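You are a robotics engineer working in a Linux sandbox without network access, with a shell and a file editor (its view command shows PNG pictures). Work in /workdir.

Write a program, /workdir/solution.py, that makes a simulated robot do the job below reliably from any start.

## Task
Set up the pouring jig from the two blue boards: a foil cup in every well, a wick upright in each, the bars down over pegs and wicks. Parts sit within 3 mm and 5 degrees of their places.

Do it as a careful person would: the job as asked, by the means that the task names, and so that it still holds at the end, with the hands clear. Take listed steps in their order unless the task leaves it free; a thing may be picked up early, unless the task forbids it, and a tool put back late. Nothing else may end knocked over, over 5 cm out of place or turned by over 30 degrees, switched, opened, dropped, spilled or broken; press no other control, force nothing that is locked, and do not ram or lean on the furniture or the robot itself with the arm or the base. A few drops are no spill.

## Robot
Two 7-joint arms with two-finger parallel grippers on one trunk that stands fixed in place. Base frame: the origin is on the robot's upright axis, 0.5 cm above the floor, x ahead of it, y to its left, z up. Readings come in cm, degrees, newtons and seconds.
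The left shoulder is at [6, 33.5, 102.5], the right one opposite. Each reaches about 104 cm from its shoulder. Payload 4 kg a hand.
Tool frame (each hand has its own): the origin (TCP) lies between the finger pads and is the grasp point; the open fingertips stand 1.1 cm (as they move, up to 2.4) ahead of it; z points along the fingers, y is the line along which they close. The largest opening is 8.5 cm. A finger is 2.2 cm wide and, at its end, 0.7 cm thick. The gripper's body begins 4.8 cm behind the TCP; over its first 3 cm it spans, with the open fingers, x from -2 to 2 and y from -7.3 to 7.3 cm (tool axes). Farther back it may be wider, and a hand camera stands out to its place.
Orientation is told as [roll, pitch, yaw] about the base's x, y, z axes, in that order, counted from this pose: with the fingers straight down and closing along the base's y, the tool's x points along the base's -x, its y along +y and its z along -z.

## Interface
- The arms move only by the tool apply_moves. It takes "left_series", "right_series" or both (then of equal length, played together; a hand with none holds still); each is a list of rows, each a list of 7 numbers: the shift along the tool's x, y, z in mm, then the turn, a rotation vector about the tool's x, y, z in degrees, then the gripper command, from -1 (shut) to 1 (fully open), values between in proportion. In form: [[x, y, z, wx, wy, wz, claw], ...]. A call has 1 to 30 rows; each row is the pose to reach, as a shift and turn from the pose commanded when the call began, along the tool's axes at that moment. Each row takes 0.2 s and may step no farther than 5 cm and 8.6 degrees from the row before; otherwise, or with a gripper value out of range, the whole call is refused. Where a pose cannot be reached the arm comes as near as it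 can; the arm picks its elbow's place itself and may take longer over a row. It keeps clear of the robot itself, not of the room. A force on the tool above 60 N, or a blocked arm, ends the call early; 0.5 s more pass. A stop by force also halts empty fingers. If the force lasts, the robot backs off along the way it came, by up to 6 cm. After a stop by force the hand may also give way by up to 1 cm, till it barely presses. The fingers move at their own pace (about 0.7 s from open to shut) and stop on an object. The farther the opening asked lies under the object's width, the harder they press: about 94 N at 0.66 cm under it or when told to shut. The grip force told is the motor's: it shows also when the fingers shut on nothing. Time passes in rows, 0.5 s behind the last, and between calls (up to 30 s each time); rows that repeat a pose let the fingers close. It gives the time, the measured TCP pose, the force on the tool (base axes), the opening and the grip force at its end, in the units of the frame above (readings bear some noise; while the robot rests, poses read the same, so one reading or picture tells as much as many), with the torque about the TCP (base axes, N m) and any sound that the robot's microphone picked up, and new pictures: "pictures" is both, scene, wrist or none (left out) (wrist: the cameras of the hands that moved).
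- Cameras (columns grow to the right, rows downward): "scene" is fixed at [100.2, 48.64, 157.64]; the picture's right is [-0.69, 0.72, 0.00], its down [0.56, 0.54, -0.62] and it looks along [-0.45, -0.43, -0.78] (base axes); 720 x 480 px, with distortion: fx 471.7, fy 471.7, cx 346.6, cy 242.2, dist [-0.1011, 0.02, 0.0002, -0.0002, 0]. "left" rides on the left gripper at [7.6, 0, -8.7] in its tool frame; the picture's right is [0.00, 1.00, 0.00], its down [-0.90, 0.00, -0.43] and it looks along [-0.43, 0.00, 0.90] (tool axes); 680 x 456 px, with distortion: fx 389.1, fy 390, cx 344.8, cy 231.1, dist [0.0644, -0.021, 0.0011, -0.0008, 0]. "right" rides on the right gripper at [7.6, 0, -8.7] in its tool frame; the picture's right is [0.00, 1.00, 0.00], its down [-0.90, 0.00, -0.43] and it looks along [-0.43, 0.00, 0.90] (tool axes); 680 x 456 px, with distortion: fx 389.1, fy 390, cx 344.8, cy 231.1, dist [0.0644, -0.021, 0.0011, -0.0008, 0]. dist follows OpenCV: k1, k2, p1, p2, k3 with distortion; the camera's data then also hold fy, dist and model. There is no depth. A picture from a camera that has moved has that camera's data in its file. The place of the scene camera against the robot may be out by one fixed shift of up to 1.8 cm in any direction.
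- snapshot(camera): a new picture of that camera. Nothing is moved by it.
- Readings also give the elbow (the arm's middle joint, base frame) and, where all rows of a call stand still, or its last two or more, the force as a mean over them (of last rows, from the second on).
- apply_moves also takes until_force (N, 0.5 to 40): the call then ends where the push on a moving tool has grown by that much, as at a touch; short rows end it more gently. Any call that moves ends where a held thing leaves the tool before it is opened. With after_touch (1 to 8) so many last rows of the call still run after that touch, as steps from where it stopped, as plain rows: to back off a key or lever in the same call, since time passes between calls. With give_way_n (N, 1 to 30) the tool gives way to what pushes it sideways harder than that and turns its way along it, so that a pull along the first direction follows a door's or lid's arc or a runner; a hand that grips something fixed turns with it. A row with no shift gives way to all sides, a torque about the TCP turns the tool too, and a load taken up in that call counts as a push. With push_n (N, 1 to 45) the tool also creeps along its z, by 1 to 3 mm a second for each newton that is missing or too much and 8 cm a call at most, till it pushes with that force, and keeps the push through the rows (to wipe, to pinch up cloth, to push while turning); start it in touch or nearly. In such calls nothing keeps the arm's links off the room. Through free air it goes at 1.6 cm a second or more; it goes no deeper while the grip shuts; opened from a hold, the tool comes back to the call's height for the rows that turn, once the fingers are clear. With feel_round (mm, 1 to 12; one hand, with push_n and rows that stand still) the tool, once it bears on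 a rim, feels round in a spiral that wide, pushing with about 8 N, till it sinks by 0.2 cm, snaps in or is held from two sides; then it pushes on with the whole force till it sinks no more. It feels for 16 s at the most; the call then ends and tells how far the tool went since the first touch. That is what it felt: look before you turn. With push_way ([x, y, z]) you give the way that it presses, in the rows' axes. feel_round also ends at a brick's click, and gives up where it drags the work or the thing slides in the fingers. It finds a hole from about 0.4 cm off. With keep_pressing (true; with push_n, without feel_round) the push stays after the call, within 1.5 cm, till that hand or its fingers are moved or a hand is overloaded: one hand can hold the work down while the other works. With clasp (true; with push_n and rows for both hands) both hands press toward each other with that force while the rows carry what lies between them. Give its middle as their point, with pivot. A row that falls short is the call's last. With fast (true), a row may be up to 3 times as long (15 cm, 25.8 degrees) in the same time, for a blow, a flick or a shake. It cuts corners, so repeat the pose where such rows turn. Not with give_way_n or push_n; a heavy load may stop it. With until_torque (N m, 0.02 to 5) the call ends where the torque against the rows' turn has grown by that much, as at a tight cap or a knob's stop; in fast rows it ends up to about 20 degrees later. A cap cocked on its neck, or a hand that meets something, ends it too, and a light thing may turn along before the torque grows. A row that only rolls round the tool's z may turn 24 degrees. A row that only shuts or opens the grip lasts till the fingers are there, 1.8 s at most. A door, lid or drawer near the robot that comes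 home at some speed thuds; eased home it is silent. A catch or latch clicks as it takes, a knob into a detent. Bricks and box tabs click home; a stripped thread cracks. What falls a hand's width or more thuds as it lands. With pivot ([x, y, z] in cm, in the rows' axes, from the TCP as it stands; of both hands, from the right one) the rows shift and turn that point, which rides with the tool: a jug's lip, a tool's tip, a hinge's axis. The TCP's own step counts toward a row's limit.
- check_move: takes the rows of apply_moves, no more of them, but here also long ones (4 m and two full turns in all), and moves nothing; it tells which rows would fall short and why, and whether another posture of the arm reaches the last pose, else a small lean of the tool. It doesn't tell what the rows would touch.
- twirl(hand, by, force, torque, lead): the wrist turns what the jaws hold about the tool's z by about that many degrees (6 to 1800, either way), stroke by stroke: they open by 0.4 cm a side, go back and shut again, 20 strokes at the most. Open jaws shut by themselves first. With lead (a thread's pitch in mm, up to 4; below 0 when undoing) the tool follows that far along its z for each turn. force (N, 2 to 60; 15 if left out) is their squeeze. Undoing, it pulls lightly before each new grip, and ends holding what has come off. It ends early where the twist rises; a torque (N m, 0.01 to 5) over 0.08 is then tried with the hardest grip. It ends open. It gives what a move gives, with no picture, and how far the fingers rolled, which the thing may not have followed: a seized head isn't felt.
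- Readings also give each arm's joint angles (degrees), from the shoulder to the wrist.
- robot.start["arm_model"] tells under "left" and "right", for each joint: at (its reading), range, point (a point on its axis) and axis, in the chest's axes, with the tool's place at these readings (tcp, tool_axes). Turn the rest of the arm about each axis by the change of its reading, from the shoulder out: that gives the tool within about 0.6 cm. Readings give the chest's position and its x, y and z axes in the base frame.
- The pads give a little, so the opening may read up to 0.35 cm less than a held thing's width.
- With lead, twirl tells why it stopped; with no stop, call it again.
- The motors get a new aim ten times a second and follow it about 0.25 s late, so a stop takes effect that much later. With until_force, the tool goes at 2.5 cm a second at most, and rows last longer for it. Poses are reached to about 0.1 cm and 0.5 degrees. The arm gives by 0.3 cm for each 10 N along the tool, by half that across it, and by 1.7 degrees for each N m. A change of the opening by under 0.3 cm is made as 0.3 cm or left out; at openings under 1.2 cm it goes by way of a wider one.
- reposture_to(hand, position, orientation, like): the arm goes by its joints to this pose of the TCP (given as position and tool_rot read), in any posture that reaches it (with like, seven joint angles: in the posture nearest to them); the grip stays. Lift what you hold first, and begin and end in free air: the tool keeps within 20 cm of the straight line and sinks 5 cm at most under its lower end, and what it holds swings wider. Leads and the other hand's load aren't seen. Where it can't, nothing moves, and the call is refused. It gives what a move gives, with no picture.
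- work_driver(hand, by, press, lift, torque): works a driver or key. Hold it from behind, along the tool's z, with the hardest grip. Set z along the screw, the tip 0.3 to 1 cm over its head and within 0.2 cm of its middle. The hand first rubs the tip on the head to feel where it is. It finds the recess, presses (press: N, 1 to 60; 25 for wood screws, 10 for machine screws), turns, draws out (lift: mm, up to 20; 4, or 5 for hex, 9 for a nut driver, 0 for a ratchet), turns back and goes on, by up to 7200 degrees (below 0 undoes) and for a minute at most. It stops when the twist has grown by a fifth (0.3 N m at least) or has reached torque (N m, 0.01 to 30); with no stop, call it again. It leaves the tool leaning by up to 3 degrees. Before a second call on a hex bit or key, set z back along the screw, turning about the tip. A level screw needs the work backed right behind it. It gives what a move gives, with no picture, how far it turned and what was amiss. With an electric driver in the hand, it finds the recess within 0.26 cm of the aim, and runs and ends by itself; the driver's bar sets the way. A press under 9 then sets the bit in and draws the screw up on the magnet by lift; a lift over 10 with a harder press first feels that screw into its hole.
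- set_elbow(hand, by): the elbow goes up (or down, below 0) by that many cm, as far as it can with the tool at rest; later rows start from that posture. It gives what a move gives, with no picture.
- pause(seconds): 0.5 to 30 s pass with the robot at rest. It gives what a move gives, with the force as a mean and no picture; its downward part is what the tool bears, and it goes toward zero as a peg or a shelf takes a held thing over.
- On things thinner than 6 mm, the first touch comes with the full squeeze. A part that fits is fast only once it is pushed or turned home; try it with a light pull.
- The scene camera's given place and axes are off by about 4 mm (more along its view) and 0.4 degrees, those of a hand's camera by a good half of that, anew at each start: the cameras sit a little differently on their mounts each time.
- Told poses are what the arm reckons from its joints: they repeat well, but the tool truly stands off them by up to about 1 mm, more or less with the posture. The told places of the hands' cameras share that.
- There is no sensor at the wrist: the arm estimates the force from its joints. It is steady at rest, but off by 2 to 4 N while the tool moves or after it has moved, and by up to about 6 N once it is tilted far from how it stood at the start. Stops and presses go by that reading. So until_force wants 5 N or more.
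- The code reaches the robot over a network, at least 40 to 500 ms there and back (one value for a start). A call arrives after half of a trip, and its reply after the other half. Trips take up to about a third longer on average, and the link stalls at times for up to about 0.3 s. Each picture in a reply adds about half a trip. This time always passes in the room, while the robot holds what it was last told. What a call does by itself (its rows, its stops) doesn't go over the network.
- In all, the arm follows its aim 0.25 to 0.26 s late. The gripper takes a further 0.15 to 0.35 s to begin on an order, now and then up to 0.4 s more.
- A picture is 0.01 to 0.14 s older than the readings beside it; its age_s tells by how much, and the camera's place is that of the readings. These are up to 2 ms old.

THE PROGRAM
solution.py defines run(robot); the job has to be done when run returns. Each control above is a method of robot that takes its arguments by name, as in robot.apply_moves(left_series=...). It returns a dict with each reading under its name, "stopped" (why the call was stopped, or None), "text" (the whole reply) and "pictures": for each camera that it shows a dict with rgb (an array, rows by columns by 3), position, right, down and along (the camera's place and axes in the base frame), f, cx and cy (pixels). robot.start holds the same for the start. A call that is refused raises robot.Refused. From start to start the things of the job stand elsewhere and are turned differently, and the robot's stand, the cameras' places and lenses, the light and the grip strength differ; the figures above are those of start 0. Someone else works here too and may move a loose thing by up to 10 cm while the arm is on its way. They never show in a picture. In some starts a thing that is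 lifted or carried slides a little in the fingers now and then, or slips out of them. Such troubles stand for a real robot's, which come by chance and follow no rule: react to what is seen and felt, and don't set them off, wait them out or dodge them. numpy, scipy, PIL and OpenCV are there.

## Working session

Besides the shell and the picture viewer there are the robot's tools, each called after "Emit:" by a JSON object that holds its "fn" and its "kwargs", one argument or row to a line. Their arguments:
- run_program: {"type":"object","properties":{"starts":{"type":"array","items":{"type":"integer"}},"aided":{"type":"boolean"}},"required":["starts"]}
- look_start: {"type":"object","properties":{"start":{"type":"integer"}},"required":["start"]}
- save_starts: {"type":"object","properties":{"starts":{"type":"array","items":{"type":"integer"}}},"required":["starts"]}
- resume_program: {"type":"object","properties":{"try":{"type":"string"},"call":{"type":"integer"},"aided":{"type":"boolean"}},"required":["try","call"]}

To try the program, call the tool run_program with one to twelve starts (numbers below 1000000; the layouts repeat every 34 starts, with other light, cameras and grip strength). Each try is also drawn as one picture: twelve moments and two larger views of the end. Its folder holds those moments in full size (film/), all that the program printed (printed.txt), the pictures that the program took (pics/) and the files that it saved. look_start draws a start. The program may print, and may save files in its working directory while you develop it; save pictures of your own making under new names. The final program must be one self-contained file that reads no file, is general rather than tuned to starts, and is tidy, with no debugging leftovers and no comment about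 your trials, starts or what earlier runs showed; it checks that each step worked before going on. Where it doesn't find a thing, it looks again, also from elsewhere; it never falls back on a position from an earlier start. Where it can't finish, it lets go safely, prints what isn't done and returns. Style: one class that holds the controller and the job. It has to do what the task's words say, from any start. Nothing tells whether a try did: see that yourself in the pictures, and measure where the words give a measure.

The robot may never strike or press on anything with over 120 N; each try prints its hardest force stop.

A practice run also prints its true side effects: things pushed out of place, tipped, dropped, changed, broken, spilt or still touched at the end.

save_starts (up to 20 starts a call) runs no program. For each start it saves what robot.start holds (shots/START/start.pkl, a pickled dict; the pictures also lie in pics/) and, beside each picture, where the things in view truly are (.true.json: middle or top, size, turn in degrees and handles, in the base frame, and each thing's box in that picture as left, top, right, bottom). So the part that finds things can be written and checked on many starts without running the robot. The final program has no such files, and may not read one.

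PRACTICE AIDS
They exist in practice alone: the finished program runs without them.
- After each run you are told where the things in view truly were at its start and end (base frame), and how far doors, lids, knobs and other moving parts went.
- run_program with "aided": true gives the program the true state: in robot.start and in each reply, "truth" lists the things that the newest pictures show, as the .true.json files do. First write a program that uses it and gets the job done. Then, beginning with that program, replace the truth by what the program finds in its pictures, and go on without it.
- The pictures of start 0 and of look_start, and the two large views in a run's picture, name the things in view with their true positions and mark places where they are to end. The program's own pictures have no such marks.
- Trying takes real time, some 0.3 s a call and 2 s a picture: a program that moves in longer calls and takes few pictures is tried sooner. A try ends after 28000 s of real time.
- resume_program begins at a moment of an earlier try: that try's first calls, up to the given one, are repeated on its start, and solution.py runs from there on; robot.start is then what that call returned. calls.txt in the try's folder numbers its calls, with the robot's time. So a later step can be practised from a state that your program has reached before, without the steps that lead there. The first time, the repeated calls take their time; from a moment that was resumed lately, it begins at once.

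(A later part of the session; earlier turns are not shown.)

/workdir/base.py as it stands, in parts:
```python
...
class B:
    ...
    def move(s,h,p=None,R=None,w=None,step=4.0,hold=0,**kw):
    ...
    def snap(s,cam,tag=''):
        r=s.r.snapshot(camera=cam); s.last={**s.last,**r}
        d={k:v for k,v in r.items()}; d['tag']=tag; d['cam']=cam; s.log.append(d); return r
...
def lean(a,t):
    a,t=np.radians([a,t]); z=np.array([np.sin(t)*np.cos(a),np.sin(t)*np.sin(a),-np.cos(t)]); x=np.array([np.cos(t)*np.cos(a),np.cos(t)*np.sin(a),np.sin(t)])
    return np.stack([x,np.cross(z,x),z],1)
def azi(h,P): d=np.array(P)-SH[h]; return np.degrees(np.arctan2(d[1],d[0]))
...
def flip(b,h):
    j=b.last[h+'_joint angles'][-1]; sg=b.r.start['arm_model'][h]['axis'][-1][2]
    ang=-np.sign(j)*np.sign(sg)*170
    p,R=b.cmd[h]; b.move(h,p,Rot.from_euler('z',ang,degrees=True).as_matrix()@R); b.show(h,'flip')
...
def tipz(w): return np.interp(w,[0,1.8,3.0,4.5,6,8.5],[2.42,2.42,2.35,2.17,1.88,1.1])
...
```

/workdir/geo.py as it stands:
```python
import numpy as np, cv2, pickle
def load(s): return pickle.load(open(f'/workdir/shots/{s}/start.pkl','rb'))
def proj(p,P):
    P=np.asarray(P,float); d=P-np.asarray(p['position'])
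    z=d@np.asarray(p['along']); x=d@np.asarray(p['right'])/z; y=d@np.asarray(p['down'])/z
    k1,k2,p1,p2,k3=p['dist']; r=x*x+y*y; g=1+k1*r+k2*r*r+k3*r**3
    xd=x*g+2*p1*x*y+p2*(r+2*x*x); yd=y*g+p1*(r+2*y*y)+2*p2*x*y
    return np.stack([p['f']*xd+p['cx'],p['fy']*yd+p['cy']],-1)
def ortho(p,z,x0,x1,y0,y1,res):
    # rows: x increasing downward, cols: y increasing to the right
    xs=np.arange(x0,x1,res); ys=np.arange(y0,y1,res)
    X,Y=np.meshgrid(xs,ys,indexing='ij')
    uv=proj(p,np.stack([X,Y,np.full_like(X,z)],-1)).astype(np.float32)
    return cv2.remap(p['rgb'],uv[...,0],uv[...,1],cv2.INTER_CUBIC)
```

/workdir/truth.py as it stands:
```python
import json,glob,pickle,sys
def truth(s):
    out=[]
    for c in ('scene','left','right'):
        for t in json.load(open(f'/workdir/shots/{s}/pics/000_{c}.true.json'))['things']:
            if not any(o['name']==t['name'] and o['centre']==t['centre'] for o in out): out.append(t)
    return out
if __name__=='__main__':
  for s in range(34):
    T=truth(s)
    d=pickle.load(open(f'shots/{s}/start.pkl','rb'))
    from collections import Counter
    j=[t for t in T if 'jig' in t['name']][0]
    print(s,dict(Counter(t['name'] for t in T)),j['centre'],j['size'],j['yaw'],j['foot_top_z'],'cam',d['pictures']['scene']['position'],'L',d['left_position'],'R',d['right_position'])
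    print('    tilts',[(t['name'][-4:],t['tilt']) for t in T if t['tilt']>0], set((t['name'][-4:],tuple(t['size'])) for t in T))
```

View /workdir/start0/pics/000_scene.png

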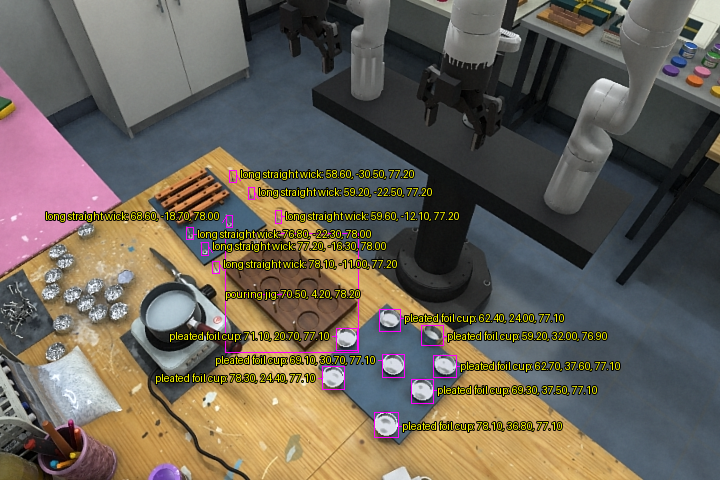

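```bash
cd /workdir; ls -la runs/*; ls v; cat solution.py | tail -n 30; cat meas.py; python3 truth.py | head -80
```

```text
runs/002_start1:
total 12
drwxr-xr-x  3 agent agent 4096 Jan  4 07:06 .
drwxr-xr-x 14 agent agent 4096 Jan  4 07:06 ..
drwxr-xr-x  2 agent agent 4096 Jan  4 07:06 pics

runs/004_start0:
total 13408
drwxr-xr-x  2 agent agent     4096 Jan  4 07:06 .
drwxr-xr-x 14 agent agent     4096 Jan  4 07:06 ..
-rw-r--r--  1 agent agent      561 Jan  1  1970 calls.txt
-rw-r--r--  1 agent agent  1562967 Jan  1  1970 film.png
-rw-r--r--  1 agent agent 12131107 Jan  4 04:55 log.pkl
-rw-r--r--  1 agent agent    13409 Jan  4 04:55 printed.txt
-rw-r--r--  1 agent agent     3088 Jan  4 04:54 solution.py

runs/005_start0:
total 24432
drwxr-xr-x  2 agent agent     4096 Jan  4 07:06 .
drwxr-xr-x 14 agent agent     4096 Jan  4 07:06 ..
-rw-r--r--  1 agent agent     1102 Jan  1  1970 calls.txt
-rw-r--r--  1 agent agent  1714234 Jan  1  1970 film.png
-rw-r--r--  1 agent agent 23269710 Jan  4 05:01 log.pkl
-rw-r--r--  1 agent agent     4733 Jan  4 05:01 printed.txt
-rw-r--r--  1 agent agent     4131 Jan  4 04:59 solution.py

runs/006_start0:
total 14484
drwxr-xr-x  2 agent agent     4096 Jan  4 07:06 .
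drwxr-xr-x 14 agent agent     4096 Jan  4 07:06 ..
-rw-r--r--  1 agent agent     1996 Jan  1  1970 calls.txt
-rw-r--r--  1 agent agent  1728872 Jan  1  1970 film.png
-rw-r--r--  1 agent agent 13064257 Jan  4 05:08 log.pkl
-rw-r--r--  1 agent agent    12692 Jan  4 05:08 printed.txt
-rw-r--r--  1 agent agent     4056 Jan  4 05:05 solution.py

runs/007_start0:
total 8032
drwxr-xr-x  2 agent agent    4096 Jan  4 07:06 .
drwxr-xr-x 14 agent agent    4096 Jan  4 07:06 ..
-rw-r--r--  1 agent agent    6218 Jan  1  1970 calls.txt
-rw-r--r--  1 agent agent 1665454 Jan  1  1970 film.png
-rw-r--r--  1 agent agent 6531939 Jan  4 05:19 log.pkl
-rw-r--r--  1 agent agent    3459 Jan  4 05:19 printed.txt
-rw-r--r--  1 agent agent    3946 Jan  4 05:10 solution.py

runs/008_start0:
total 10896
drwxr-xr-x  2 agent agent    4096 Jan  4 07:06 .
drwxr-xr-x 14 agent agent    4096 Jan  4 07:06 ..
-rw-r--r--  1 agent agent    3074 Jan  1  1970 calls.txt
-rw-r--r--  1 agent agent 1689279 Jan  1  1970 film.png
-rw-r--r--  1 agent agent 9438081 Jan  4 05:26 log.pkl
-rw-r--r--  1 agent agent    3652 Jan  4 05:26 printed.txt
-rw-r--r--  1 agent agent    4779 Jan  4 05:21 solution.py

runs/009_start0:
total 5332
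drwxr-xr-x  2 agent agent    4096 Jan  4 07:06 .
drwxr-xr-x 14 agent agent    4096 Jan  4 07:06 ..
-rw-r--r--  1 agent agent    2197 Jan  1  1970 calls.txt
-rw-r--r--  1 agent agent 1696906 Jan  1  1970 film.png
-rw-r--r--  1 agent agent 3732404 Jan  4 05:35 log.pkl
-rw-r--r--  1 agent agent    3079 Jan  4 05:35 printed.txt
-rw-r--r--  1 agent agent    4810 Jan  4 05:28 solution.py

runs/010_start0:
total 20896
drwxr-xr-x  2 agent agent     4096 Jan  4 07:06 .
drwxr-xr-x 14 agent agent     4096 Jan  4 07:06 ..
-rw-r--r--  1 agent agent     4105 Jan  1  1970 calls.txt
-rw-r--r--  1 agent agent  1769068 Jan  1  1970 film.png
-rw-r--r--  1 agent agent 19596528 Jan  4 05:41 log.pkl
-rw-r--r--  1 agent agent     3129 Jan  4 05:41 printed.txt
-rw-r--r--  1 agent agent     4769 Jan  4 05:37 solution.py

runs/011_start17:
total 1672
drwxr-xr-x  2 agent agent    4096 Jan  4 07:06 .
drwxr-xr-x 14 agent agent    4096 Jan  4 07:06 ..
-rw-r--r--  1 agent agent    5675 Jan  1  1970 calls.txt
-rw-r--r--  1 agent agent 1685571 Jan  1  1970 film.png
-rw-r--r--  1 agent agent     976 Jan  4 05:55 printed.txt
-rw-r--r--  1 agent agent    4046 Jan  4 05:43 solution.py

runs/011_start24:
total 1632
drwxr-xr-x  2 agent agent    4096 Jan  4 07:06 .
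drwxr-xr-x 14 agent agent    4096 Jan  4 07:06 ..
-rw-r--r--  1 agent agent    5677 Jan  1  1970 calls.txt
-rw-r--r--  1 agent agent 1643297 Jan  1  1970 film.png
-rw-r--r--  1 agent agent     985 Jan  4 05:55 printed.txt
-rw-r--r--  1 agent agent    4046 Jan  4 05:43 solution.py

runs/011_start3:
total 1824
drwxr-xr-x  2 agent agent    4096 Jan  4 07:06 .
drwxr-xr-x 14 agent agent    4096 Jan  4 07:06 ..
-rw-r--r--  1 agent agent    5422 Jan  1  1970 calls.txt
-rw-r--r--  1 agent agent 1842040 Jan  1  1970 film.png
-rw-r--r--  1 agent agent    1055 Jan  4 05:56 printed.txt
-rw-r--r--  1 agent agent    4046 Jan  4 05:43 solution.py

runs/011_start4:
total 1492
drwxr-xr-x  2 agent agent    4096 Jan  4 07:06 .
drwxr-xr-x 14 agent agent    4096 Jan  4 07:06 ..
-rw-r--r--  1 agent agent    1370 Jan  1  1970 calls.txt
-rw-r--r--  1 agent agent 1505157 Jan  1  1970 film.png
-rw-r--r--  1 agent agent    1197 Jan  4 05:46 printed.txt
-rw-r--r--  1 agent agent    4046 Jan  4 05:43 solution.py
a.png
m0.png
m1.png
m2.png
    ang=-np.sign(j)*np.sign(sg)*170
    p,R=b.cmd[h]; b.move(h,p,Rot.from_euler('z',ang,degrees=True).as_matrix()@R); b.show(h,'flip')
def look(b,h,P,dist,da=0,t=25,tag='',snap=True):
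    R=lean(azi(h,P)+da,t); al=R@np.array([-0.43,0,0.9027]); c=np.array(P)-al*dist
    p=c-R@np.array([7.6,0,-8.7]); print('reach',round(reach(h,p,R),1)); b.move(h,p,R,hold=1); b.show(h,tag)
    if snap: return b.snap(h,tag)
def tipz(w): return np.interp(w,[0,1.8,3.0,4.5,6,8.5],[2.42,2.42,2.35,2.17,1.88,1.1])
def mv(b,h,p=None,R=None,**kw):
    b.cmd[h]=b.pose(h); return b.move(h,p,R,**kw)
def run(robot):
    b=B(robot); h='left'
    b.move('left',[45,40,105]); flip(b,'left')
    T=[t for t in robot.start['truth'] if 'cup' in t['name'] and t['tilt']==0]
    for i,(t,w) in enumerate(zip(T,(None,3.4,3.5,3.3,3.45,3.35,3.4,None))):
        c=np.array(t['centre']); out=[]
        ws=[w]*12 if w else list(np.arange(3.4,2.7,-0.06))
        for k,wk in enumerate(ws):
            if k%3==0:
                R=lean(azi(h,c)+(k//3-1.5)*7,20)
                tip=c+[0,0,0.15]+R[:,2]*0.2
                p=tip-R[:,2]*tipz(3.9)
                if k==0: b.move(h,p+[0,0,5],R,w=4.8)
                b.move(h,p,R,step=2)
            t0=b.last['clock']; r=b.move(h,w=wk,hold=2)
            out.append('%.2f/%.0f'%(r[h+'_gripper_width'],r[h+'_grip_force']))
            b.move(h,w=4.8)
            if r[h+'_grip_force']<1: out.append('LOST at %.2f'%wk); break
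        print(i,w,*out)
        b.move(h,p+[0,0,5],R)
    b.move(h,b.cmd[h][0]+[-5,0,8],R); b.snap(h,'after')
from geo import *; from mont import mont
from scipy.optimize import least_squares
from scipy.spatial.transform import Rotation as Rot
np.set_printoptions(precision=3,suppress=True,linewidth=200)
L=pickle.load(open('runs/005_start0/log.pkl','rb'))
V=[d['pictures'][d['cam']] for d in L]
def corr(v,d):
    C=np.stack([v['right'],v['down'],v['along']],1); C2=C@Rot.from_rotvec(np.radians(d[3:6])).as_matrix()
    o={**v,'position':v['position']+C@d[:3],'right':C2[:,0],'down':C2[:,1],'along':C2[:,2]}
    if len(d)>6: o['f']=v['f']*(1+d[6]); o['fy']=v['fy']*(1+d[6])
    return o
def blob(v,P,r,feat,search):
    uv=proj(v,P); dist=np.linalg.norm(P-v['position']); rp=r*v['f']/((P-v['position'])@v['along'])
    if not(15<uv[0]<665 and 15<uv[1]<441): return None
    F=feat(v['rgb'].astype(np.float32)); G=cv2.GaussianBlur(F,(0,0),rp*0.6)-cv2.GaussianBlur(F,(0,0),rp*1.3)
    x,y=np.round(uv).astype(int); w=G[y-search:y+search+1,x-search:x+search+1]; j,i=np.unravel_index(w.argmax(),w.shape); x+=i-search;y+=j-search
    dx=(G[y,x-1]-G[y,x+1])/(2*(G[y,x-1]-2*G[y,x]+G[y,x+1])); dy=(G[y-1,x]-G[y+1,x])/(2*(G[y-1,x]-2*G[y,x]+G[y+1,x]))
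    return np.array([x+dx,y+dy]),G[y,x]
grey=lambda I:I[...,2]/(I[...,0]+10)
dark=lambda I:-np.log(I[...,0]+10)
th=np.radians(-91.3); Rj=np.array([[np.cos(th),-np.sin(th),0],[np.sin(th),np.cos(th),0],[0,0,1]])
pts=[np.array([70.5,4.2,81])+Rj@[a,b,0] for b in (-5.9,5.9) for a in (-8.7,-2.9,2.9,8.7)]
obs=[]
for k,P in enumerate(pts):
    for i in (0,1,2,3,4,5,13):
        b=blob(V[i],P,0.2,grey,9)
        if b and b[1]>0.08: obs.append((i,k,b[0]))
# bar holes from view 6
def back(v,uv,z):
    n=cv2.undistortPoints(np.array([[uv]],float),np.array([[v['f'],0,v['cx']],[0,v['fy'],v['cy']],[0,0,1]]),np.array(v['dist']))[0,0]
    d=v['right']*n[0]+v['down']*n[1]+v['along']; return v['position']+d*(z-v['position'][2])/d[2]
H=[(236,57),(229,133),(219,249),(212,324),(312,65),(306,140),(295,257),(289,331),(389,72),(382,148),(371,263),(364,337),(466,79),(459,154),(447,271),(440,345)]
for uv in H:
    P=back(V[6],uv,77.8); pts.append(P); k=len(pts)-1
    for i in (6,7,8,9,10,11,13):
        b=blob(V[i],P,0.25,dark,8)
        if b and b[1]>0.12: obs.append((i,k,b[0]))
def res(x,nd):
    Vs=[corr(v,np.r_[x[:nd],np.zeros(7-nd)]) for v in V[:14]]; X=x[nd:].reshape(-1,3)
    return np.concatenate([proj(Vs[i],X[k])-uv for i,k,uv in obs])
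for nd in (0,6,7):
    r=least_squares(res,np.r_[np.zeros(nd),np.ravel(pts)],loss='cauchy',f_scale=0.7,args=(nd,))
    e=np.linalg.norm(r.fun.reshape(-1,2),axis=1); print(nd,r.x[:nd],'med',np.median(e),np.percentile(e,80),len(e))
    X=r.x[nd:].reshape(-1,3)
    if nd==6:
        print(X); c=X[:8].mean(0); print(c,(X[:8]-c)@Rj)
        for b in range(4): Y=X[8+4*b:12+4*b]; print(np.linalg.norm(Y[3]-Y[0]),np.linalg.norm(Y[2]-Y[1]),Y.mean(0))
        pickle.dump(r.x[:6],open('d0.pkl','wb'))
        for i in range(14): print(i,np.round([e[n] for n,o in enumerate(obs) if o[0]==i],1))
0 {'pouring jig': 1, 'pleated foil cup': 8, 'long straight wick': 7} [70.5, 4.2, 78.2] [25.0, 14.2, 5.5] -91.0 [75.5, 81.0] cam [100.2   48.64 157.64] L [42.29, 18.22, 108.21] R [43.49, -14.96, 108.66]
    tilts [(' cup', 25)] {('wick', (1.3, 1.2, 3.5)), (' cup', (3.9, 3.9, 1.6)), (' jig', (25.0, 14.2, 5.5))}
1 {'pouring jig': 1, 'pleated foil cup': 8, 'long straight wick': 7} [67.0, 17.8, 78.6] [25.0, 14.2, 5.5] -84.0 [75.9, 81.4] cam [116.58  21.1  162.97] L [54.4, 49.65, 101.16] R [37.34, -4.53, 103.73]
    tilts [(' cup', 20), (' cup', 16), (' cup', 24), (' cup', 27), ('wick', 58)] {('wick', (1.3, 1.2, 3.5)), (' cup', (3.9, 3.9, 1.6)), (' jig', (25.0, 14.2, 5.5))}
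2 {'pouring jig': 1, 'pleated foil cup': 8, 'long straight wick': 7} [58.4, 3.5, 78.5] [25.0, 14.2, 5.5] -87.0 [75.7, 81.2] cam [110.11 -26.34 156.89] L [50.52, 19.89, 102.14] R [48.47, -24.55, 107.09]
    tilts [(' cup', 15), (' cup', 20), (' cup', 25), (' cup', 16), (' cup', 19)] {('wick', (1.3, 1.2, 3.5)), (' cup', (3.9, 3.9, 1.6)), (' jig', (25.0, 14.2, 5.5))}
3 {'pouring jig': 1, 'pleated foil cup': 8, 'long straight wick': 7} [63.4, 16.6, 78.9] [25.0, 14.2, 5.5] -86.0 [76.2, 81.7] cam [ 17.01  79.27 145.91] L [55.14, 41.78, 101.4] R [45.36, -7.69, 108.72]
    tilts [] {('wick', (1.3, 1.2, 3.5)), (' cup', (3.9, 3.9, 1.6)), (' jig', (25.0, 14.2, 5.5))}
4 {'pouring jig': 1, 'pleated foil cup': 8, 'long straight wick': 7} [66.3, 0.2, 78.6] [25.0, 14.2, 5.5] -91.0 [75.9, 81.4] cam [116.29  -8.01 159.64] L [49.02, 23.48, 104.26] R [47.79, -25.86, 106.01]
    tilts [('wick', 98)] {('wick', (1.3, 1.2, 3.5)), (' cup', (3.9, 3.9, 1.6)), (' jig', (25.0, 14.2, 5.5))}
5 {'pouring jig': 1, 'pleated foil cup': 8, 'long straight wick': 7} [57.1, 13.8, 77.9] [25.0, 14.2, 5.5] -95.0 [75.2, 80.7] cam [ 96.52 -43.08 152.47] L [52.49, 25.41, 101.6] R [44.65, -11.09, 103.43]
    tilts [(' cup', 16)] {('wick', (1.3, 1.2, 3.5)), (' cup', (3.9, 3.9, 1.6)), (' jig', (25.0, 14.2, 5.5))}
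6 {'pouring jig': 1, 'pleated foil cup': 8, 'long straight wick': 7} [65.1, -1.3, 78.3] [25.0, 14.2, 5.5] -96.0 [75.5, 81.0] cam [ 94.58 -45.42 159.95] L [42.15, 18.54, 106.73] R [47.24, -26.92, 108.15]
    tilts [(' cup', 14), (' cup', 25), (' cup', 16), ('wick', 98)] {('wick', (1.3, 1.2, 3.5)), (' cup', (3.9, 3.9, 1.6)), (' jig', (25.0, 14.2, 5.5))}
7 {'pouring jig': 1, 'pleated foil cup': 8, 'long straight wick': 5, 'wooden wick bar': 2} [74.7, 11.2, 79.6] [25.0, 14.2, 5.5] -86.0 [76.8, 82.3] cam [ 53.92  69.93 168.21] L [41.64, 19.54, 109.54] R [32.61, -55.5, 106.31]
    tilts [(' cup', 22), (' cup', 19), ('wick', 98)] {(' bar', (14.0, 1.8, 0.9)), ('wick', (1.3, 1.2, 3.5)), (' cup', (3.9, 3.9, 1.6)), (' jig', (25.0, 14.2, 5.5))}
8 {'pouring jig': 1, 'pleated foil cup': 8, 'long straight wick': 7} [63.1, 6.5, 78.9] [25.0, 14.2, 5.5] -90.0 [76.1, 81.6] cam [106.39  50.37 149.39] L [46.75, 27.67, 106.56] R [49.74, -21.83, 103.68]
    tilts [(' cup', 22), (' cup', 27), (' cup', 17)] {('wick', (1.3, 1.2, 3.5)), (' cup', (3.9, 3.9, 1.6)), (' jig', (25.0, 14.2, 5.5))}
9 {'pouring jig': 1, 'pleated foil cup': 8, 'long straight wick': 7} [58.3, 1.5, 79.2] [25.0, 14.2, 5.5] -85.0 [76.5, 82.0] cam [ 89.35  45.11 158.56] L [50.39, 20.46, 104.99] R [41.8, -19.12, 111.59]
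    tilts [(' cup', 18)] {('wick', (1.3, 1.2, 3.5)), (' cup', (3.9, 3.9, 1.6)), (' jig', (25.0, 14.2, 5.5))}
10 {'pouring jig': 1, 'pleated foil cup': 8, 'long straight wick': 7} [72.9, 15.9, 79.4] [25.0, 14.2, 5.5] -89.0 [76.7, 82.2] cam [110.69  42.81 163.98] L [46.66, 34.37, 103.61] R [52.94, -12.2, 101.55]
    tilts [(' cup', 17)] {('wick', (1.3, 1.2, 3.5)), (' cup', (3.9, 3.9, 1.6)), (' jig', (25.0, 14.2, 5.5))}
11 {'pouring jig': 1, 'pleated foil cup': 8, 'long straight wick': 7} [55.8, 7.0, 79.2] [25.0, 14.2, 5.5] 59.0 [76.4, 81.9] cam [ 95.79 -81.12 172.09] L [48.66, 24.27, 106.05] R [42.4, -17.73, 109.81]
    tilts [(' cup', 15), (' cup', 14)] {('wick', (1.3, 1.2, 3.5)), (' cup', (3.9, 3.9, 1.6)), (' jig', (25.0, 14.2, 5.5))}
12 {'pouring jig': 1, 'pleated foil cup': 8, 'long straight wick': 7} [64.3, 3.5, 79.4] [25.0, 14.2, 5.5] -97.0 [76.7, 82.2] cam [109.42 -12.85 163.5 ] L [40.43, 21.92, 110.3] R [41.99, -18.64, 109.02]
    tilts [(' cup', 17), (' cup', 20)] {('wick', (1.3, 1.2, 3.5)), (' cup', (3.9, 3.9, 1.6)), (' jig', (25.0, 14.2, 5.5))}
13 {'pouring jig': 1, 'pleated foil cup': 8, 'long straight wick': 7} [70.6, 18.4, 78.1] [25.0, 14.2, 5.5] -86.0 [75.4, 80.9] cam [105.38 -61.01 165.29] L [42.75, 33.64, 108.72] R [46.0, -58.63, 106.42]
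    tilts [(' cup', 28), (' cup', 20)] {('wick', (1.3, 1.2, 3.5)), (' cup', (3.9, 3.9, 1.6)), (' jig', (25.0, 14.2, 5.5))}
14 {'pouring jig': 1, 'pleated foil cup': 8, 'long straight wick': 7} [61.9, 1.0, 79.3] [25.0, 14.2, 5.5] -93.0 [76.5, 82.0] cam [ 80.21 -58.54 161.92] L [44.38, 12.36, 103.72] R [48.1, -25.41, 101.83]
    tilts [(' cup', 14), (' cup', 25), (' cup', 24), (' cup', 20), (' cup', 24), ('wick', 98), ('wick', 98), ('wick', 98)] {('wick', (1.3, 1.2, 3.5)), (' cup', (3.9, 3.9, 1.6)), (' jig', (25.0, 14.2, 5.5))}
15 {'pouring jig': 1, 'pleated foil cup': 8, 'long straight wick': 7} [57.0, 11.2, 79.0] [25.0, 14.2, 5.5] 94.0 [76.2, 81.7] cam [ 83.18 -38.25 165.41] L [47.4, 26.62, 101.94] R [43.34, -15.22, 107.52]
    tilts [(' cup', 17), (' cup', 25), (' cup', 21), ('wick', 98)] {('wick', (1.3, 1.2, 3.5)), (' cup', (3.9, 3.9, 1.6)), (' jig', (25.0, 14.2, 5.5))}
16 {'pouring jig': 1, 'pleated foil cup': 8, 'long straight wick': 7} [59.5, 12.1, 77.9] [25.0, 14.2, 5.5] -87.0 [75.1, 80.6] cam [ 94.29 -40.93 150.23] L [52.03, 35.07, 101.55] R [43.8, -14.06, 109.73]
    tilts [(' cup', 18), (' cup', 20), (' cup', 24), (' cup', 24), (' cup', 15), ('wick', 98)] {('wick', (1.3, 1.2, 3.5)), (' cup', (3.9, 3.9, 1.6)), (' jig', (25.0, 14.2, 5.5))}
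17 {'pouring jig': 1, 'pleated foil cup': 8, 'long straight wick': 7} [72.1, 7.6, 78.2] [25.0, 14.2, 5.5] -87.0 [75.5, 81.0] cam [ 93.92 -55.53 152.87] L [50.12, 21.0, 103.57] R [43.42, -15.14, 107.34]
    tilts [('wick', 98)] {('wick', (1.3, 1.2, 3.5)), (' cup', (3.9, 3.9, 1.6)), (' jig', (25.0, 14.2, 5.5))}
18 {'pouring jig': 1, 'pleated foil cup': 8, 'long straight wick': 7} [59.8, -1.3, 78.5] [25.0, 14.2, 5.5] -93.0 [75.8, 81.3] cam [ 69.72 -58.77 163.53] L [43.68, 14.31, 107.93] R [41.84, -19.05, 108.14]
    tilts [(' cup', 15), (' cup', 19)] {('wick', (1.3, 1.2, 3.5)), (' cup', (3.9, 3.9, 1.6)), (' jig', (25.0, 14.2, 5.5))}
19 {'pouring jig': 1, 'pleated foil cup': 8, 'long straight wick': 7} [68.3, -14.5, 78.8] [25.0, 14.2, 5.5] 164.0 [76.0, 81.5] cam [128.12   2.96 149.32] L [54.28, 3.67, 107.05] R [56.53, -35.67, 100.47]
    tilts [(' cup', 14), (' cup', 18), ('wick', 98)] {('wick', (1.3, 1.2, 3.5)), (' cup', (3.9, 3.9, 1.6)), (' jig', (25.0, 14.2, 5.5))}
20 {'pouring jig': 1, 'pleated foil cup': 8, 'long straight wick': 7} [65.9, 9.6, 79.6] [25.0, 14.2, 5.5] -93.0 [76.8, 82.3] cam [102.38  61.46 151.81] L [49.64, 22.21, 106.07] R [42.52, -17.49, 107.45]
    tilts [(' cup', 20)] {('wick', (1.3, 1.2, 3.5)), (' cup', (3.9, 3.9, 1.6)), (' jig', (25.0, 14.2, 5.5))}
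21 {'pouring jig': 1, 'pleated foil cup': 8, 'long straight wick': 7} [64.1, 5.9, 78.2] [25.0, 14.2, 5.5] 89.0 [75.5, 81.0] cam [ 92.62  67.01 151.51] L [43.21, 15.76, 107.12] R [42.0, -18.62, 109.49]
    tilts [(' cup', 22), (' cup', 18), ('wick', 98)] {('wick', (1.3, 1.2, 3.5)), (' cup', (3.9, 3.9, 1.6)), (' jig', (25.0, 14.2, 5.5))}
22 {'pouring jig': 1, 'pleated foil cup': 8, 'long straight wick': 7} [61.2, 11.5, 79.2] [25.0, 14.2, 5.5] -92.0 [76.4, 81.9] cam [ 88.16 -28.74 166.24] L [48.21, 25.16, 104.7] R [50.66, -19.75, 101.51]
    tilts [(' cup', 20)] {('wick', (1.3, 1.2, 3.5)), (' cup', (3.9, 3.9, 1.6)), (' jig', (25.0, 14.2, 5.5))}
23 {'pouring jig': 1, 'pleated foil cup': 8, 'long straight wick': 7} [66.3, -5.7, 79.4] [25.0, 14.2, 5.5] -93.0 [76.6, 82.1] cam [ 81.69  54.41 154.76] L [51.21, 18.24, 103.14] R [44.93, -30.62, 108.53]
    tilts [(' cup', 20)] {('wick', (1.3, 1.2, 3.5)), (' cup', (3.9, 3.9, 1.6)), (' jig', (25.0, 14.2, 5.5))}
24 {'pouring jig': 1, 'pleated foil cup': 8, 'long straight wick': 7} [71.0, 12.5, 77.8] [25.0, 14.2, 5.5] -91.0 [75.1, 80.6] cam [123.82 -30.81 143.53] L [45.06, 30.47, 104.52] R [44.72, -10.76, 106.81]
    tilts [('wick', 98)] {('wick', (1.3, 1.2, 3.5)), (' cup', (3.9, 3.9, 1.6)), (' jig', (25.0, 14.2, 5.5))}
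25 {'pouring jig': 1, 'pleated foil cup': 8, 'long straight wick': 7} [54.2, 12.0, 77.9] [25.0, 14.2, 5.5] -75.0 [75.2, 80.7] cam [ 78.12 -51.62 155.04] L [48.69, 24.06, 105.48] R [44.91, -9.98, 107.23]
    tilts [(' cup', 23), (' cup', 21), (' cup', 16)] {('wick', (1.3, 1.2, 3.5)), (' cup', (3.9, 3.9, 1.6)), (' jig', (25.0, 14.2, 5.5))}
26 {'pouring jig': 1, 'pleated foil cup': 8, 'long straight wick': 5, 'wooden wick bar': 2} [69.4, 7.7, 78.4] [25.0, 14.2, 5.5] -87.0 [75.7, 81.2] cam [109.29  59.26 151.41] L [48.69, 24.25, 102.02] R [30.96, -57.3, 106.37]
    tilts [(' cup', 25), (' cup', 13), (' cup', 21), (' cup', 22), ('wick', 98), ('wick', 98)] {(' bar', (14.0, 1.8, 0.9)), ('wick', (1.3, 1.2, 3.5)), (' cup', (3.9, 3.9, 1.6)), (' jig', (25.0, 14.2, 5.5))}
27 {'pouring jig': 1, 'pleated foil cup': 8, 'long straight wick': 7} [66.0, 5.6, 78.3] [25.0, 14.2, 5.5] -89.0 [75.5, 81.0] cam [114.71  46.9  147.76] L [41.68, 19.41, 108.84] R [48.4, -24.76, 103.88]
    tilts [(' cup', 18), (' cup', 15), (' cup', 20)] {('wick', (1.3, 1.2, 3.5)), (' cup', (3.9, 3.9, 1.6)), (' jig', (25.0, 14.2, 5.5))}
28 {'pouring jig': 1, 'pleated foil cup': 8, 'long straight wick': 7} [58.5, 11.7, 79.0] [25.0, 14.2, 5.5] -86.0 [76.2, 81.7] cam [ 98.24 -11.37 167.24] L [48.91, 23.75, 101.34] R [50.33, -20.46, 100.76]
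    tilts [(' cup', 20), (' cup', 23), (' cup', 19), ('wick', 98)] {('wick', (1.3, 1.2, 3.5)), (' cup', (3.9, 3.9, 1.6)), (' jig', (25.0, 14.2, 5.5))}
29 {'pouring jig': 1, 'pleated foil cup': 8, 'long straight wick': 7} [59.4, -0.3, 79.0] [25.0, 14.2, 5.5] -6.0 [76.2, 81.7] cam [ 91.31 -51.33 159.26] L [51.48, 17.33, 102.75] R [42.68, -17.1, 106.67]
    tilts [(' cup', 16)] {('wick', (1.3, 1.2, 3.5)), (' cup', (3.9, 3.9, 1.6)), (' jig', (25.0, 14.2, 5.5))}
30 {'pouring jig': 1, 'pleated foil cup': 8, 'long straight wick': 7} [65.5, -9.1, 79.2] [25.0, 14.2, 5.5] -95.0 [76.5, 82.0] cam [100.82  49.74 146.06] L [45.15, 8.71, 103.39] R [43.71, -32.26, 109.95]
    tilts [(' cup', 16), (' cup', 14), ('wick', 98)] {('wick', (1.3, 1.2, 3.5)), (' cup', (3.9, 3.9, 1.6)), (' jig', (25.0, 14.2, 5.5))}
31 {'pouring jig': 1, 'pleated foil cup': 8, 'long straight wick': 7} [69.1, 5.5, 79.5] [25.0, 14.2, 5.5] -85.0 [76.8, 82.3] cam [107.7   12.36 169.71] L [49.84, 21.83, 103.17] R [49.81, -21.81, 106.15]
    tilts [(' cup', 21)] {('wick', (1.3, 1.2, 3.5)), (' cup', (3.9, 3.9, 1.6)), (' jig', (25.0, 14.2, 5.5))}
32 {'pouring jig': 1, 'pleated foil cup': 8, 'long straight wick': 7} [68.2, 12.1, 79.2] [25.0, 14.2, 5.5] -87.0 [76.5, 82.0] cam [107.6  -49.18 144.18] L [42.04, 18.56, 109.46] R [44.25, -12.58, 106.34]
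    tilts [(' cup', 23), (' cup', 16), (' cup', 21), (' cup', 17), ('wick', 98)] {('wick', (1.3, 1.2, 3.5)), (' cup', (3.9, 3.9, 1.6)), (' jig', (25.0, 14.2, 5.5))}
33 {'pouring jig': 1, 'pleated foil cup': 8, 'long straight wick': 7} [68.8, -2.8, 78.4] [25.0, 14.2, 5.5] -91.0 [75.6, 81.1] cam [115.14 -48.44 192.85] L [52.11, 15.34, 101.23] R [46.07, -28.88, 108.91]
    tilts [(' cup', 20), ('wick', 98), ('wick', 98)] {('wick', (1.3, 1.2, 3.5)), (' cup', (3.9, 3.9, 1.6)), (' jig', (25.0, 14.2, 5.5))}
```

```bash
cd /workdir; cat mont.py; python3 -c "
import pickle,cv2,numpy as np
L=pickle.load(open('runs/005_start0/log.pkl','rb'))
V=[d['pictures'][d['cam']]['rgb'] for d in L]
ids=[0,6,11,15,21,23]
M=np.vstack([np.hstack([V[i] for i in ids[k:k+2]]) for k in (0,2,4)])
cv2.imwrite('v/r1.png',M[...,::-1])
"; cat runs/011_start4/printed.txt; cat runs/011_start4/calls.txt | head -30
```

```text
import sys,cv2,numpy as np
def mont(ims,out,cols=2,scale=1):
    ims=[cv2.imread(i) if isinstance(i,str) else i for i in ims]
    h=max(i.shape[0] for i in ims); w=max(i.shape[1] for i in ims)
    ims=[cv2.copyMakeBorder(i,0,h-i.shape[0],0,w-i.shape[1],0) for i in ims]
    while len(ims)%cols: ims.append(ims[0]*0)
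    M=np.vstack([np.hstack(ims[i:i+cols]) for i in range(0,len(ims),cols)])
    if scale!=1: M=cv2.resize(M,None,fx=scale,fy=scale,interpolation=cv2.INTER_AREA if scale<1 else cv2.INTER_CUBIC)
    cv2.imwrite(out,M)
if __name__=='__main__': mont(sys.argv[3:],sys.argv[1],int(sys.argv[2]))
flip left t 6.7 pos [44.96, 39.99, 104.97] err [-0.04 -0.01 -0.03] [-0.3   0.05  0.3 ] F [-0.2, 3.4, -0.4] w 8.5 gf 0.0 J [-23.6, 13.5, -16.6, 91.0, 3.7, 76.2, 16.3]
STOP stopped in row 3 (left hand): the held thing left the tool; the commanded pose is now the measured one
0 None 3.43/0 LOST at 3.40
STOP stopped in row 3 (left hand): the held thing left the tool; the commanded pose is now the measured one
1 3.4 3.43/0 LOST at 3.40
STOP stopped in row 3 (left hand): the held thing left the tool; the commanded pose is now the measured one
2 3.5 3.55/0 LOST at 3.50
3 3.3 3.24/4 3.35/1 3.31/1 LOST at 3.30
STOP stopped in row 3 (left hand): the held thing left the tool; the commanded pose is now the measured one
4 3.45 3.47/4 3.47/0 LOST at 3.45
STOP stopped in row 3 (left hand): the held thing left the tool; the commanded pose is now the measured one
5 3.35 3.35/0 LOST at 3.35
STOP stopped in row 3 (left hand): the held thing left the tool; the commanded pose is now the measured one
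6 3.4 3.55/4 3.35/0 LOST at 3.40
STOP stopped in row 3 (left hand): the held thing left the tool; the commanded pose is now the measured one
7 None 3.51/3 3.39/4 3.39/3 3.35/4 3.28/4 3.12/0 LOST at 3.10
1 1.7 s apply_moves
2 6.7 s apply_moves
3 8.7 s apply_moves
4 9.8 s apply_moves
5 11.7 s apply_moves
6 12.8 s apply_moves
7 13.8 s apply_moves
8 14.8 s apply_moves
9 15.9 s apply_moves
10 18.1 s apply_moves
11 19.4 s apply_moves
12 20.4 s apply_moves
13 21.6 s apply_moves
14 22.7 s apply_moves
15 24.7 s apply_moves
16 25.9 s apply_moves
17 26.9 s apply_moves
18 28.6 s apply_moves
19 29.7 s apply_moves
20 31.3 s apply_moves
21 32.6 s apply_moves
22 34.2 s apply_moves
23 35.4 s apply_moves
24 36.9 s apply_moves
25 38.1 s apply_moves
26 39.0 s apply_moves
27 40.0 s apply_moves
28 41.1 s apply_moves
29 42.5 s apply_moves
30 43.7 s apply_moves
```

View /workdir/v/r1.png

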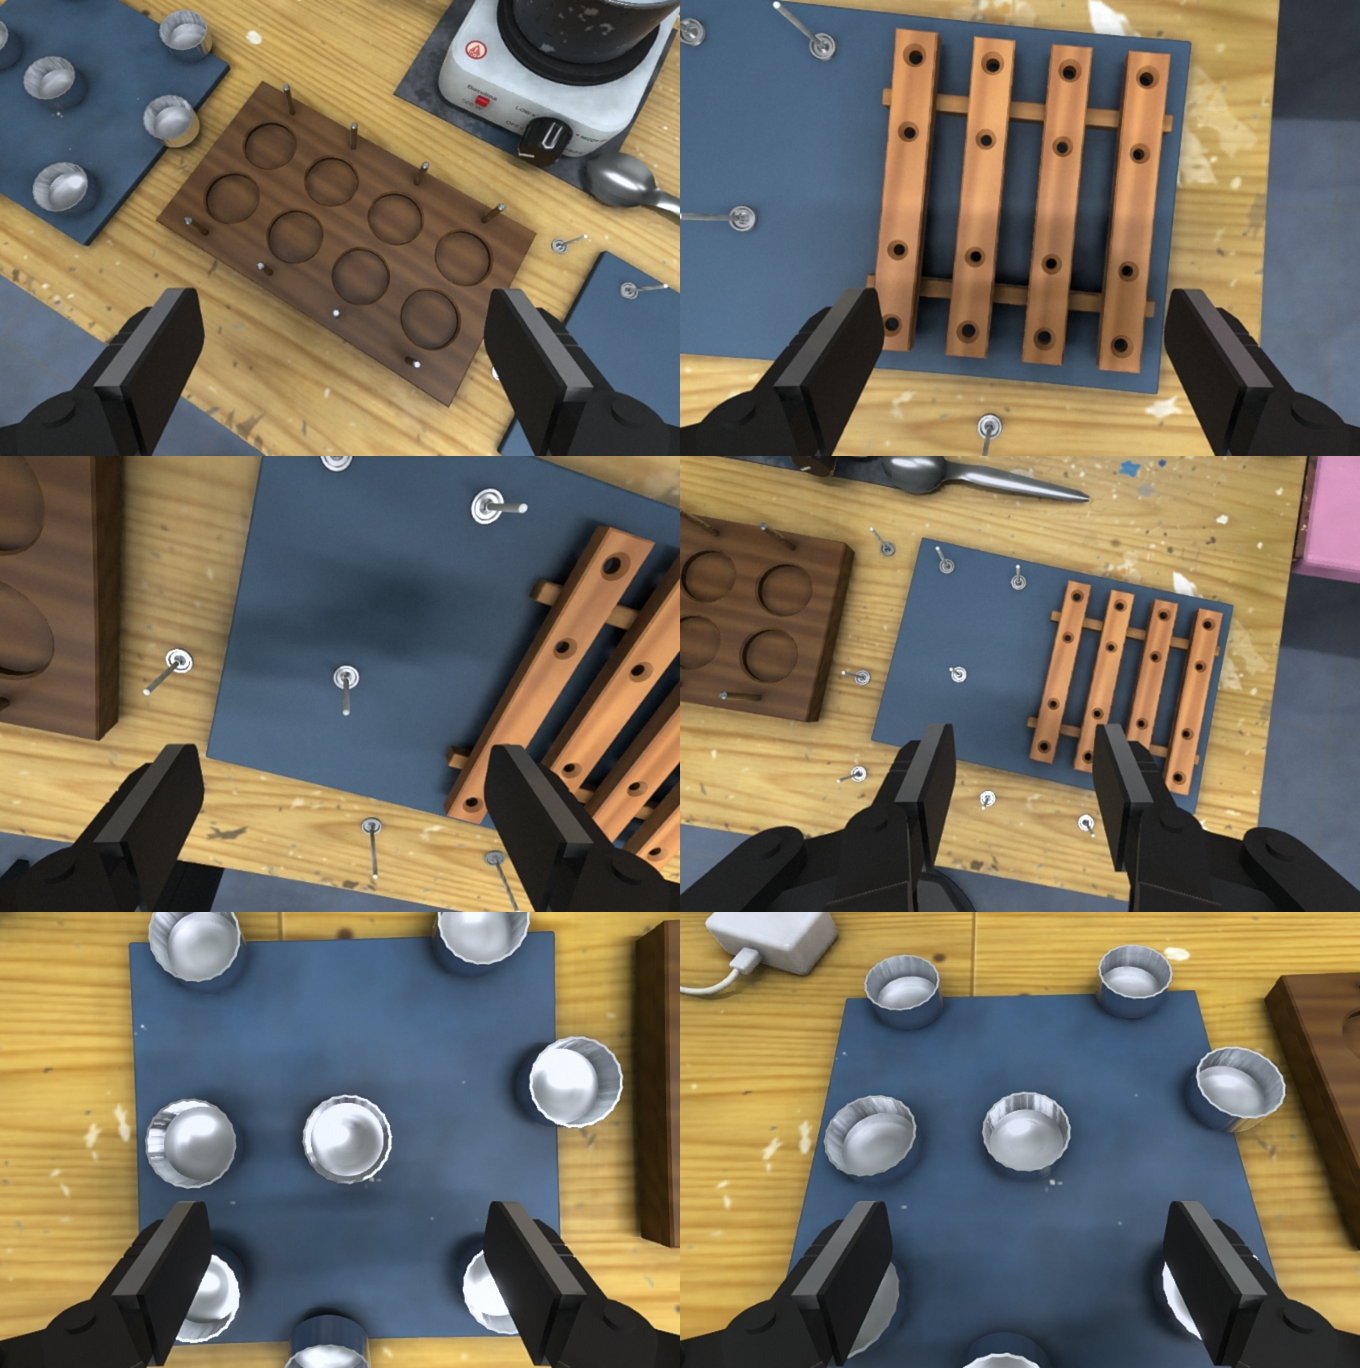

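```bash
cd /workdir; cat runs/011_start3/printed.txt; cat base.py > solution.py; cat >> solution.py <<'E'
def run(robot):
    b=B(robot); h='left'
    b.move('left',[45,40,105]); flip(b,'left')
    out=[]
    for k in range(8):
        b.move(h,w=4.3); r=b.move(h,w=3.8); r2=robot.pause(seconds=0.5); out.append('%.2f/%.1f,%.2f/%.1f'%(r[h+'_gripper_width'],r[h+'_grip_force'],r2[h+'_gripper_width'],r2[h+'_grip_force']))
    print('air',*out)
    T=[t for t in robot.start['truth'] if 'cup' in t['name'] and t['tilt']==0][:5]
    for i,t in enumerate(T):
        c=np.array(t['centre']); out=[]
        R=lean(azi(h,c),20)
        tip=c+[0,0,0.15]+R[:,2]*0.2
        p=tip-R[:,2]*tipz(3.9)
        b.move(h,p+[0,0,5],R,w=4.6)
        b.move(h,p,R,step=2)
        n=0
        for wk in np.arange(3.98,3.5,-0.04):
            r=b.move(h,w=wk,hold=2)
            out.append('%.2f:%.2f/%.1f'%(wk,r[h+'_gripper_width'],r[h+'_grip_force']))
            if r[h+'_grip_force']>1.0: break
            b.move(h,w=wk+0.4)
        r=b.move(h,p+[0,0,3],R,step=1,pictures='wrist')
        cs=[u for u in r['truth'] if 'cup' in u['name']]; u=min(cs,key=lambda u:np.linalg.norm(np.array(u['centre'])[:2]-c[:2]))
        print(i,*out,'| lifted',np.round(np.array(u['centre'])-c,1),u['tilt'],u['size'],r[h+'_gripper_width'],r[h+'_grip_force'])
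        b.move(h,p+[0,0,0.1],R,step=1); b.move(h,w=4.6)
        b.move(h,p+[0,0,5],R)
    b.move(h,b.cmd[h][0]+[-5,0,8],R); b.snap(h,'after')
E
```

```text
flip left t 6.7 pos [44.97, 40.04, 105.01] err [-0.03  0.04  0.01] [0.3  0.05 0.  ] F [-1.1, 0.0, 0.1] w 8.53 gf 0.1 J [1.2, 12.4, 14.4, 91.9, -2.9, 76.1, 3.6]
0 None 3.71/15 3.67/19 3.64/27 3.60/29 3.60/28 3.57/31 3.47/32 3.47/33 3.43/34 3.37/34 3.26/37 3.23/38
1 3.4 3.71/19 3.67/20 3.71/16 3.67/13 3.67/14 3.67/14 3.60/12 3.60/16 3.60/10 3.67/16 3.67/15 3.67/14
STOP stopped in row 3 (left hand): the held thing left the tool; the commanded pose is now the measured one
2 3.5 3.71/10 3.64/6 3.64/6 3.67/9 3.67/8 3.67/7 3.57/1 LOST at 3.50
3 3.3 3.64/24 3.64/20 3.64/20 3.64/25 3.64/20 3.64/21 3.64/20 3.64/20 3.64/20 3.60/12 3.60/14 3.57/14
4 3.45 3.71/16 3.71/15 3.71/14 3.77/16 3.77/15 3.77/14 3.71/13 3.71/14 3.71/14 3.67/11 3.64/13 3.64/13
5 3.35 3.71/21 3.67/20 3.67/20 3.64/12 3.64/13 3.60/14 3.67/20 3.64/19 3.64/20 3.71/21 3.67/21 3.67/21
6 3.4 3.71/16 3.71/14 3.67/19 3.64/13 3.64/14 3.64/14 3.71/18 3.71/20 3.71/19 3.71/21 3.71/20 3.71/20
7 None 3.67/19 3.67/21 3.67/27 3.64/27 3.60/27 3.47/30 3.47/32 3.47/34 3.43/34 3.37/37 3.33/40 3.26/40
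```

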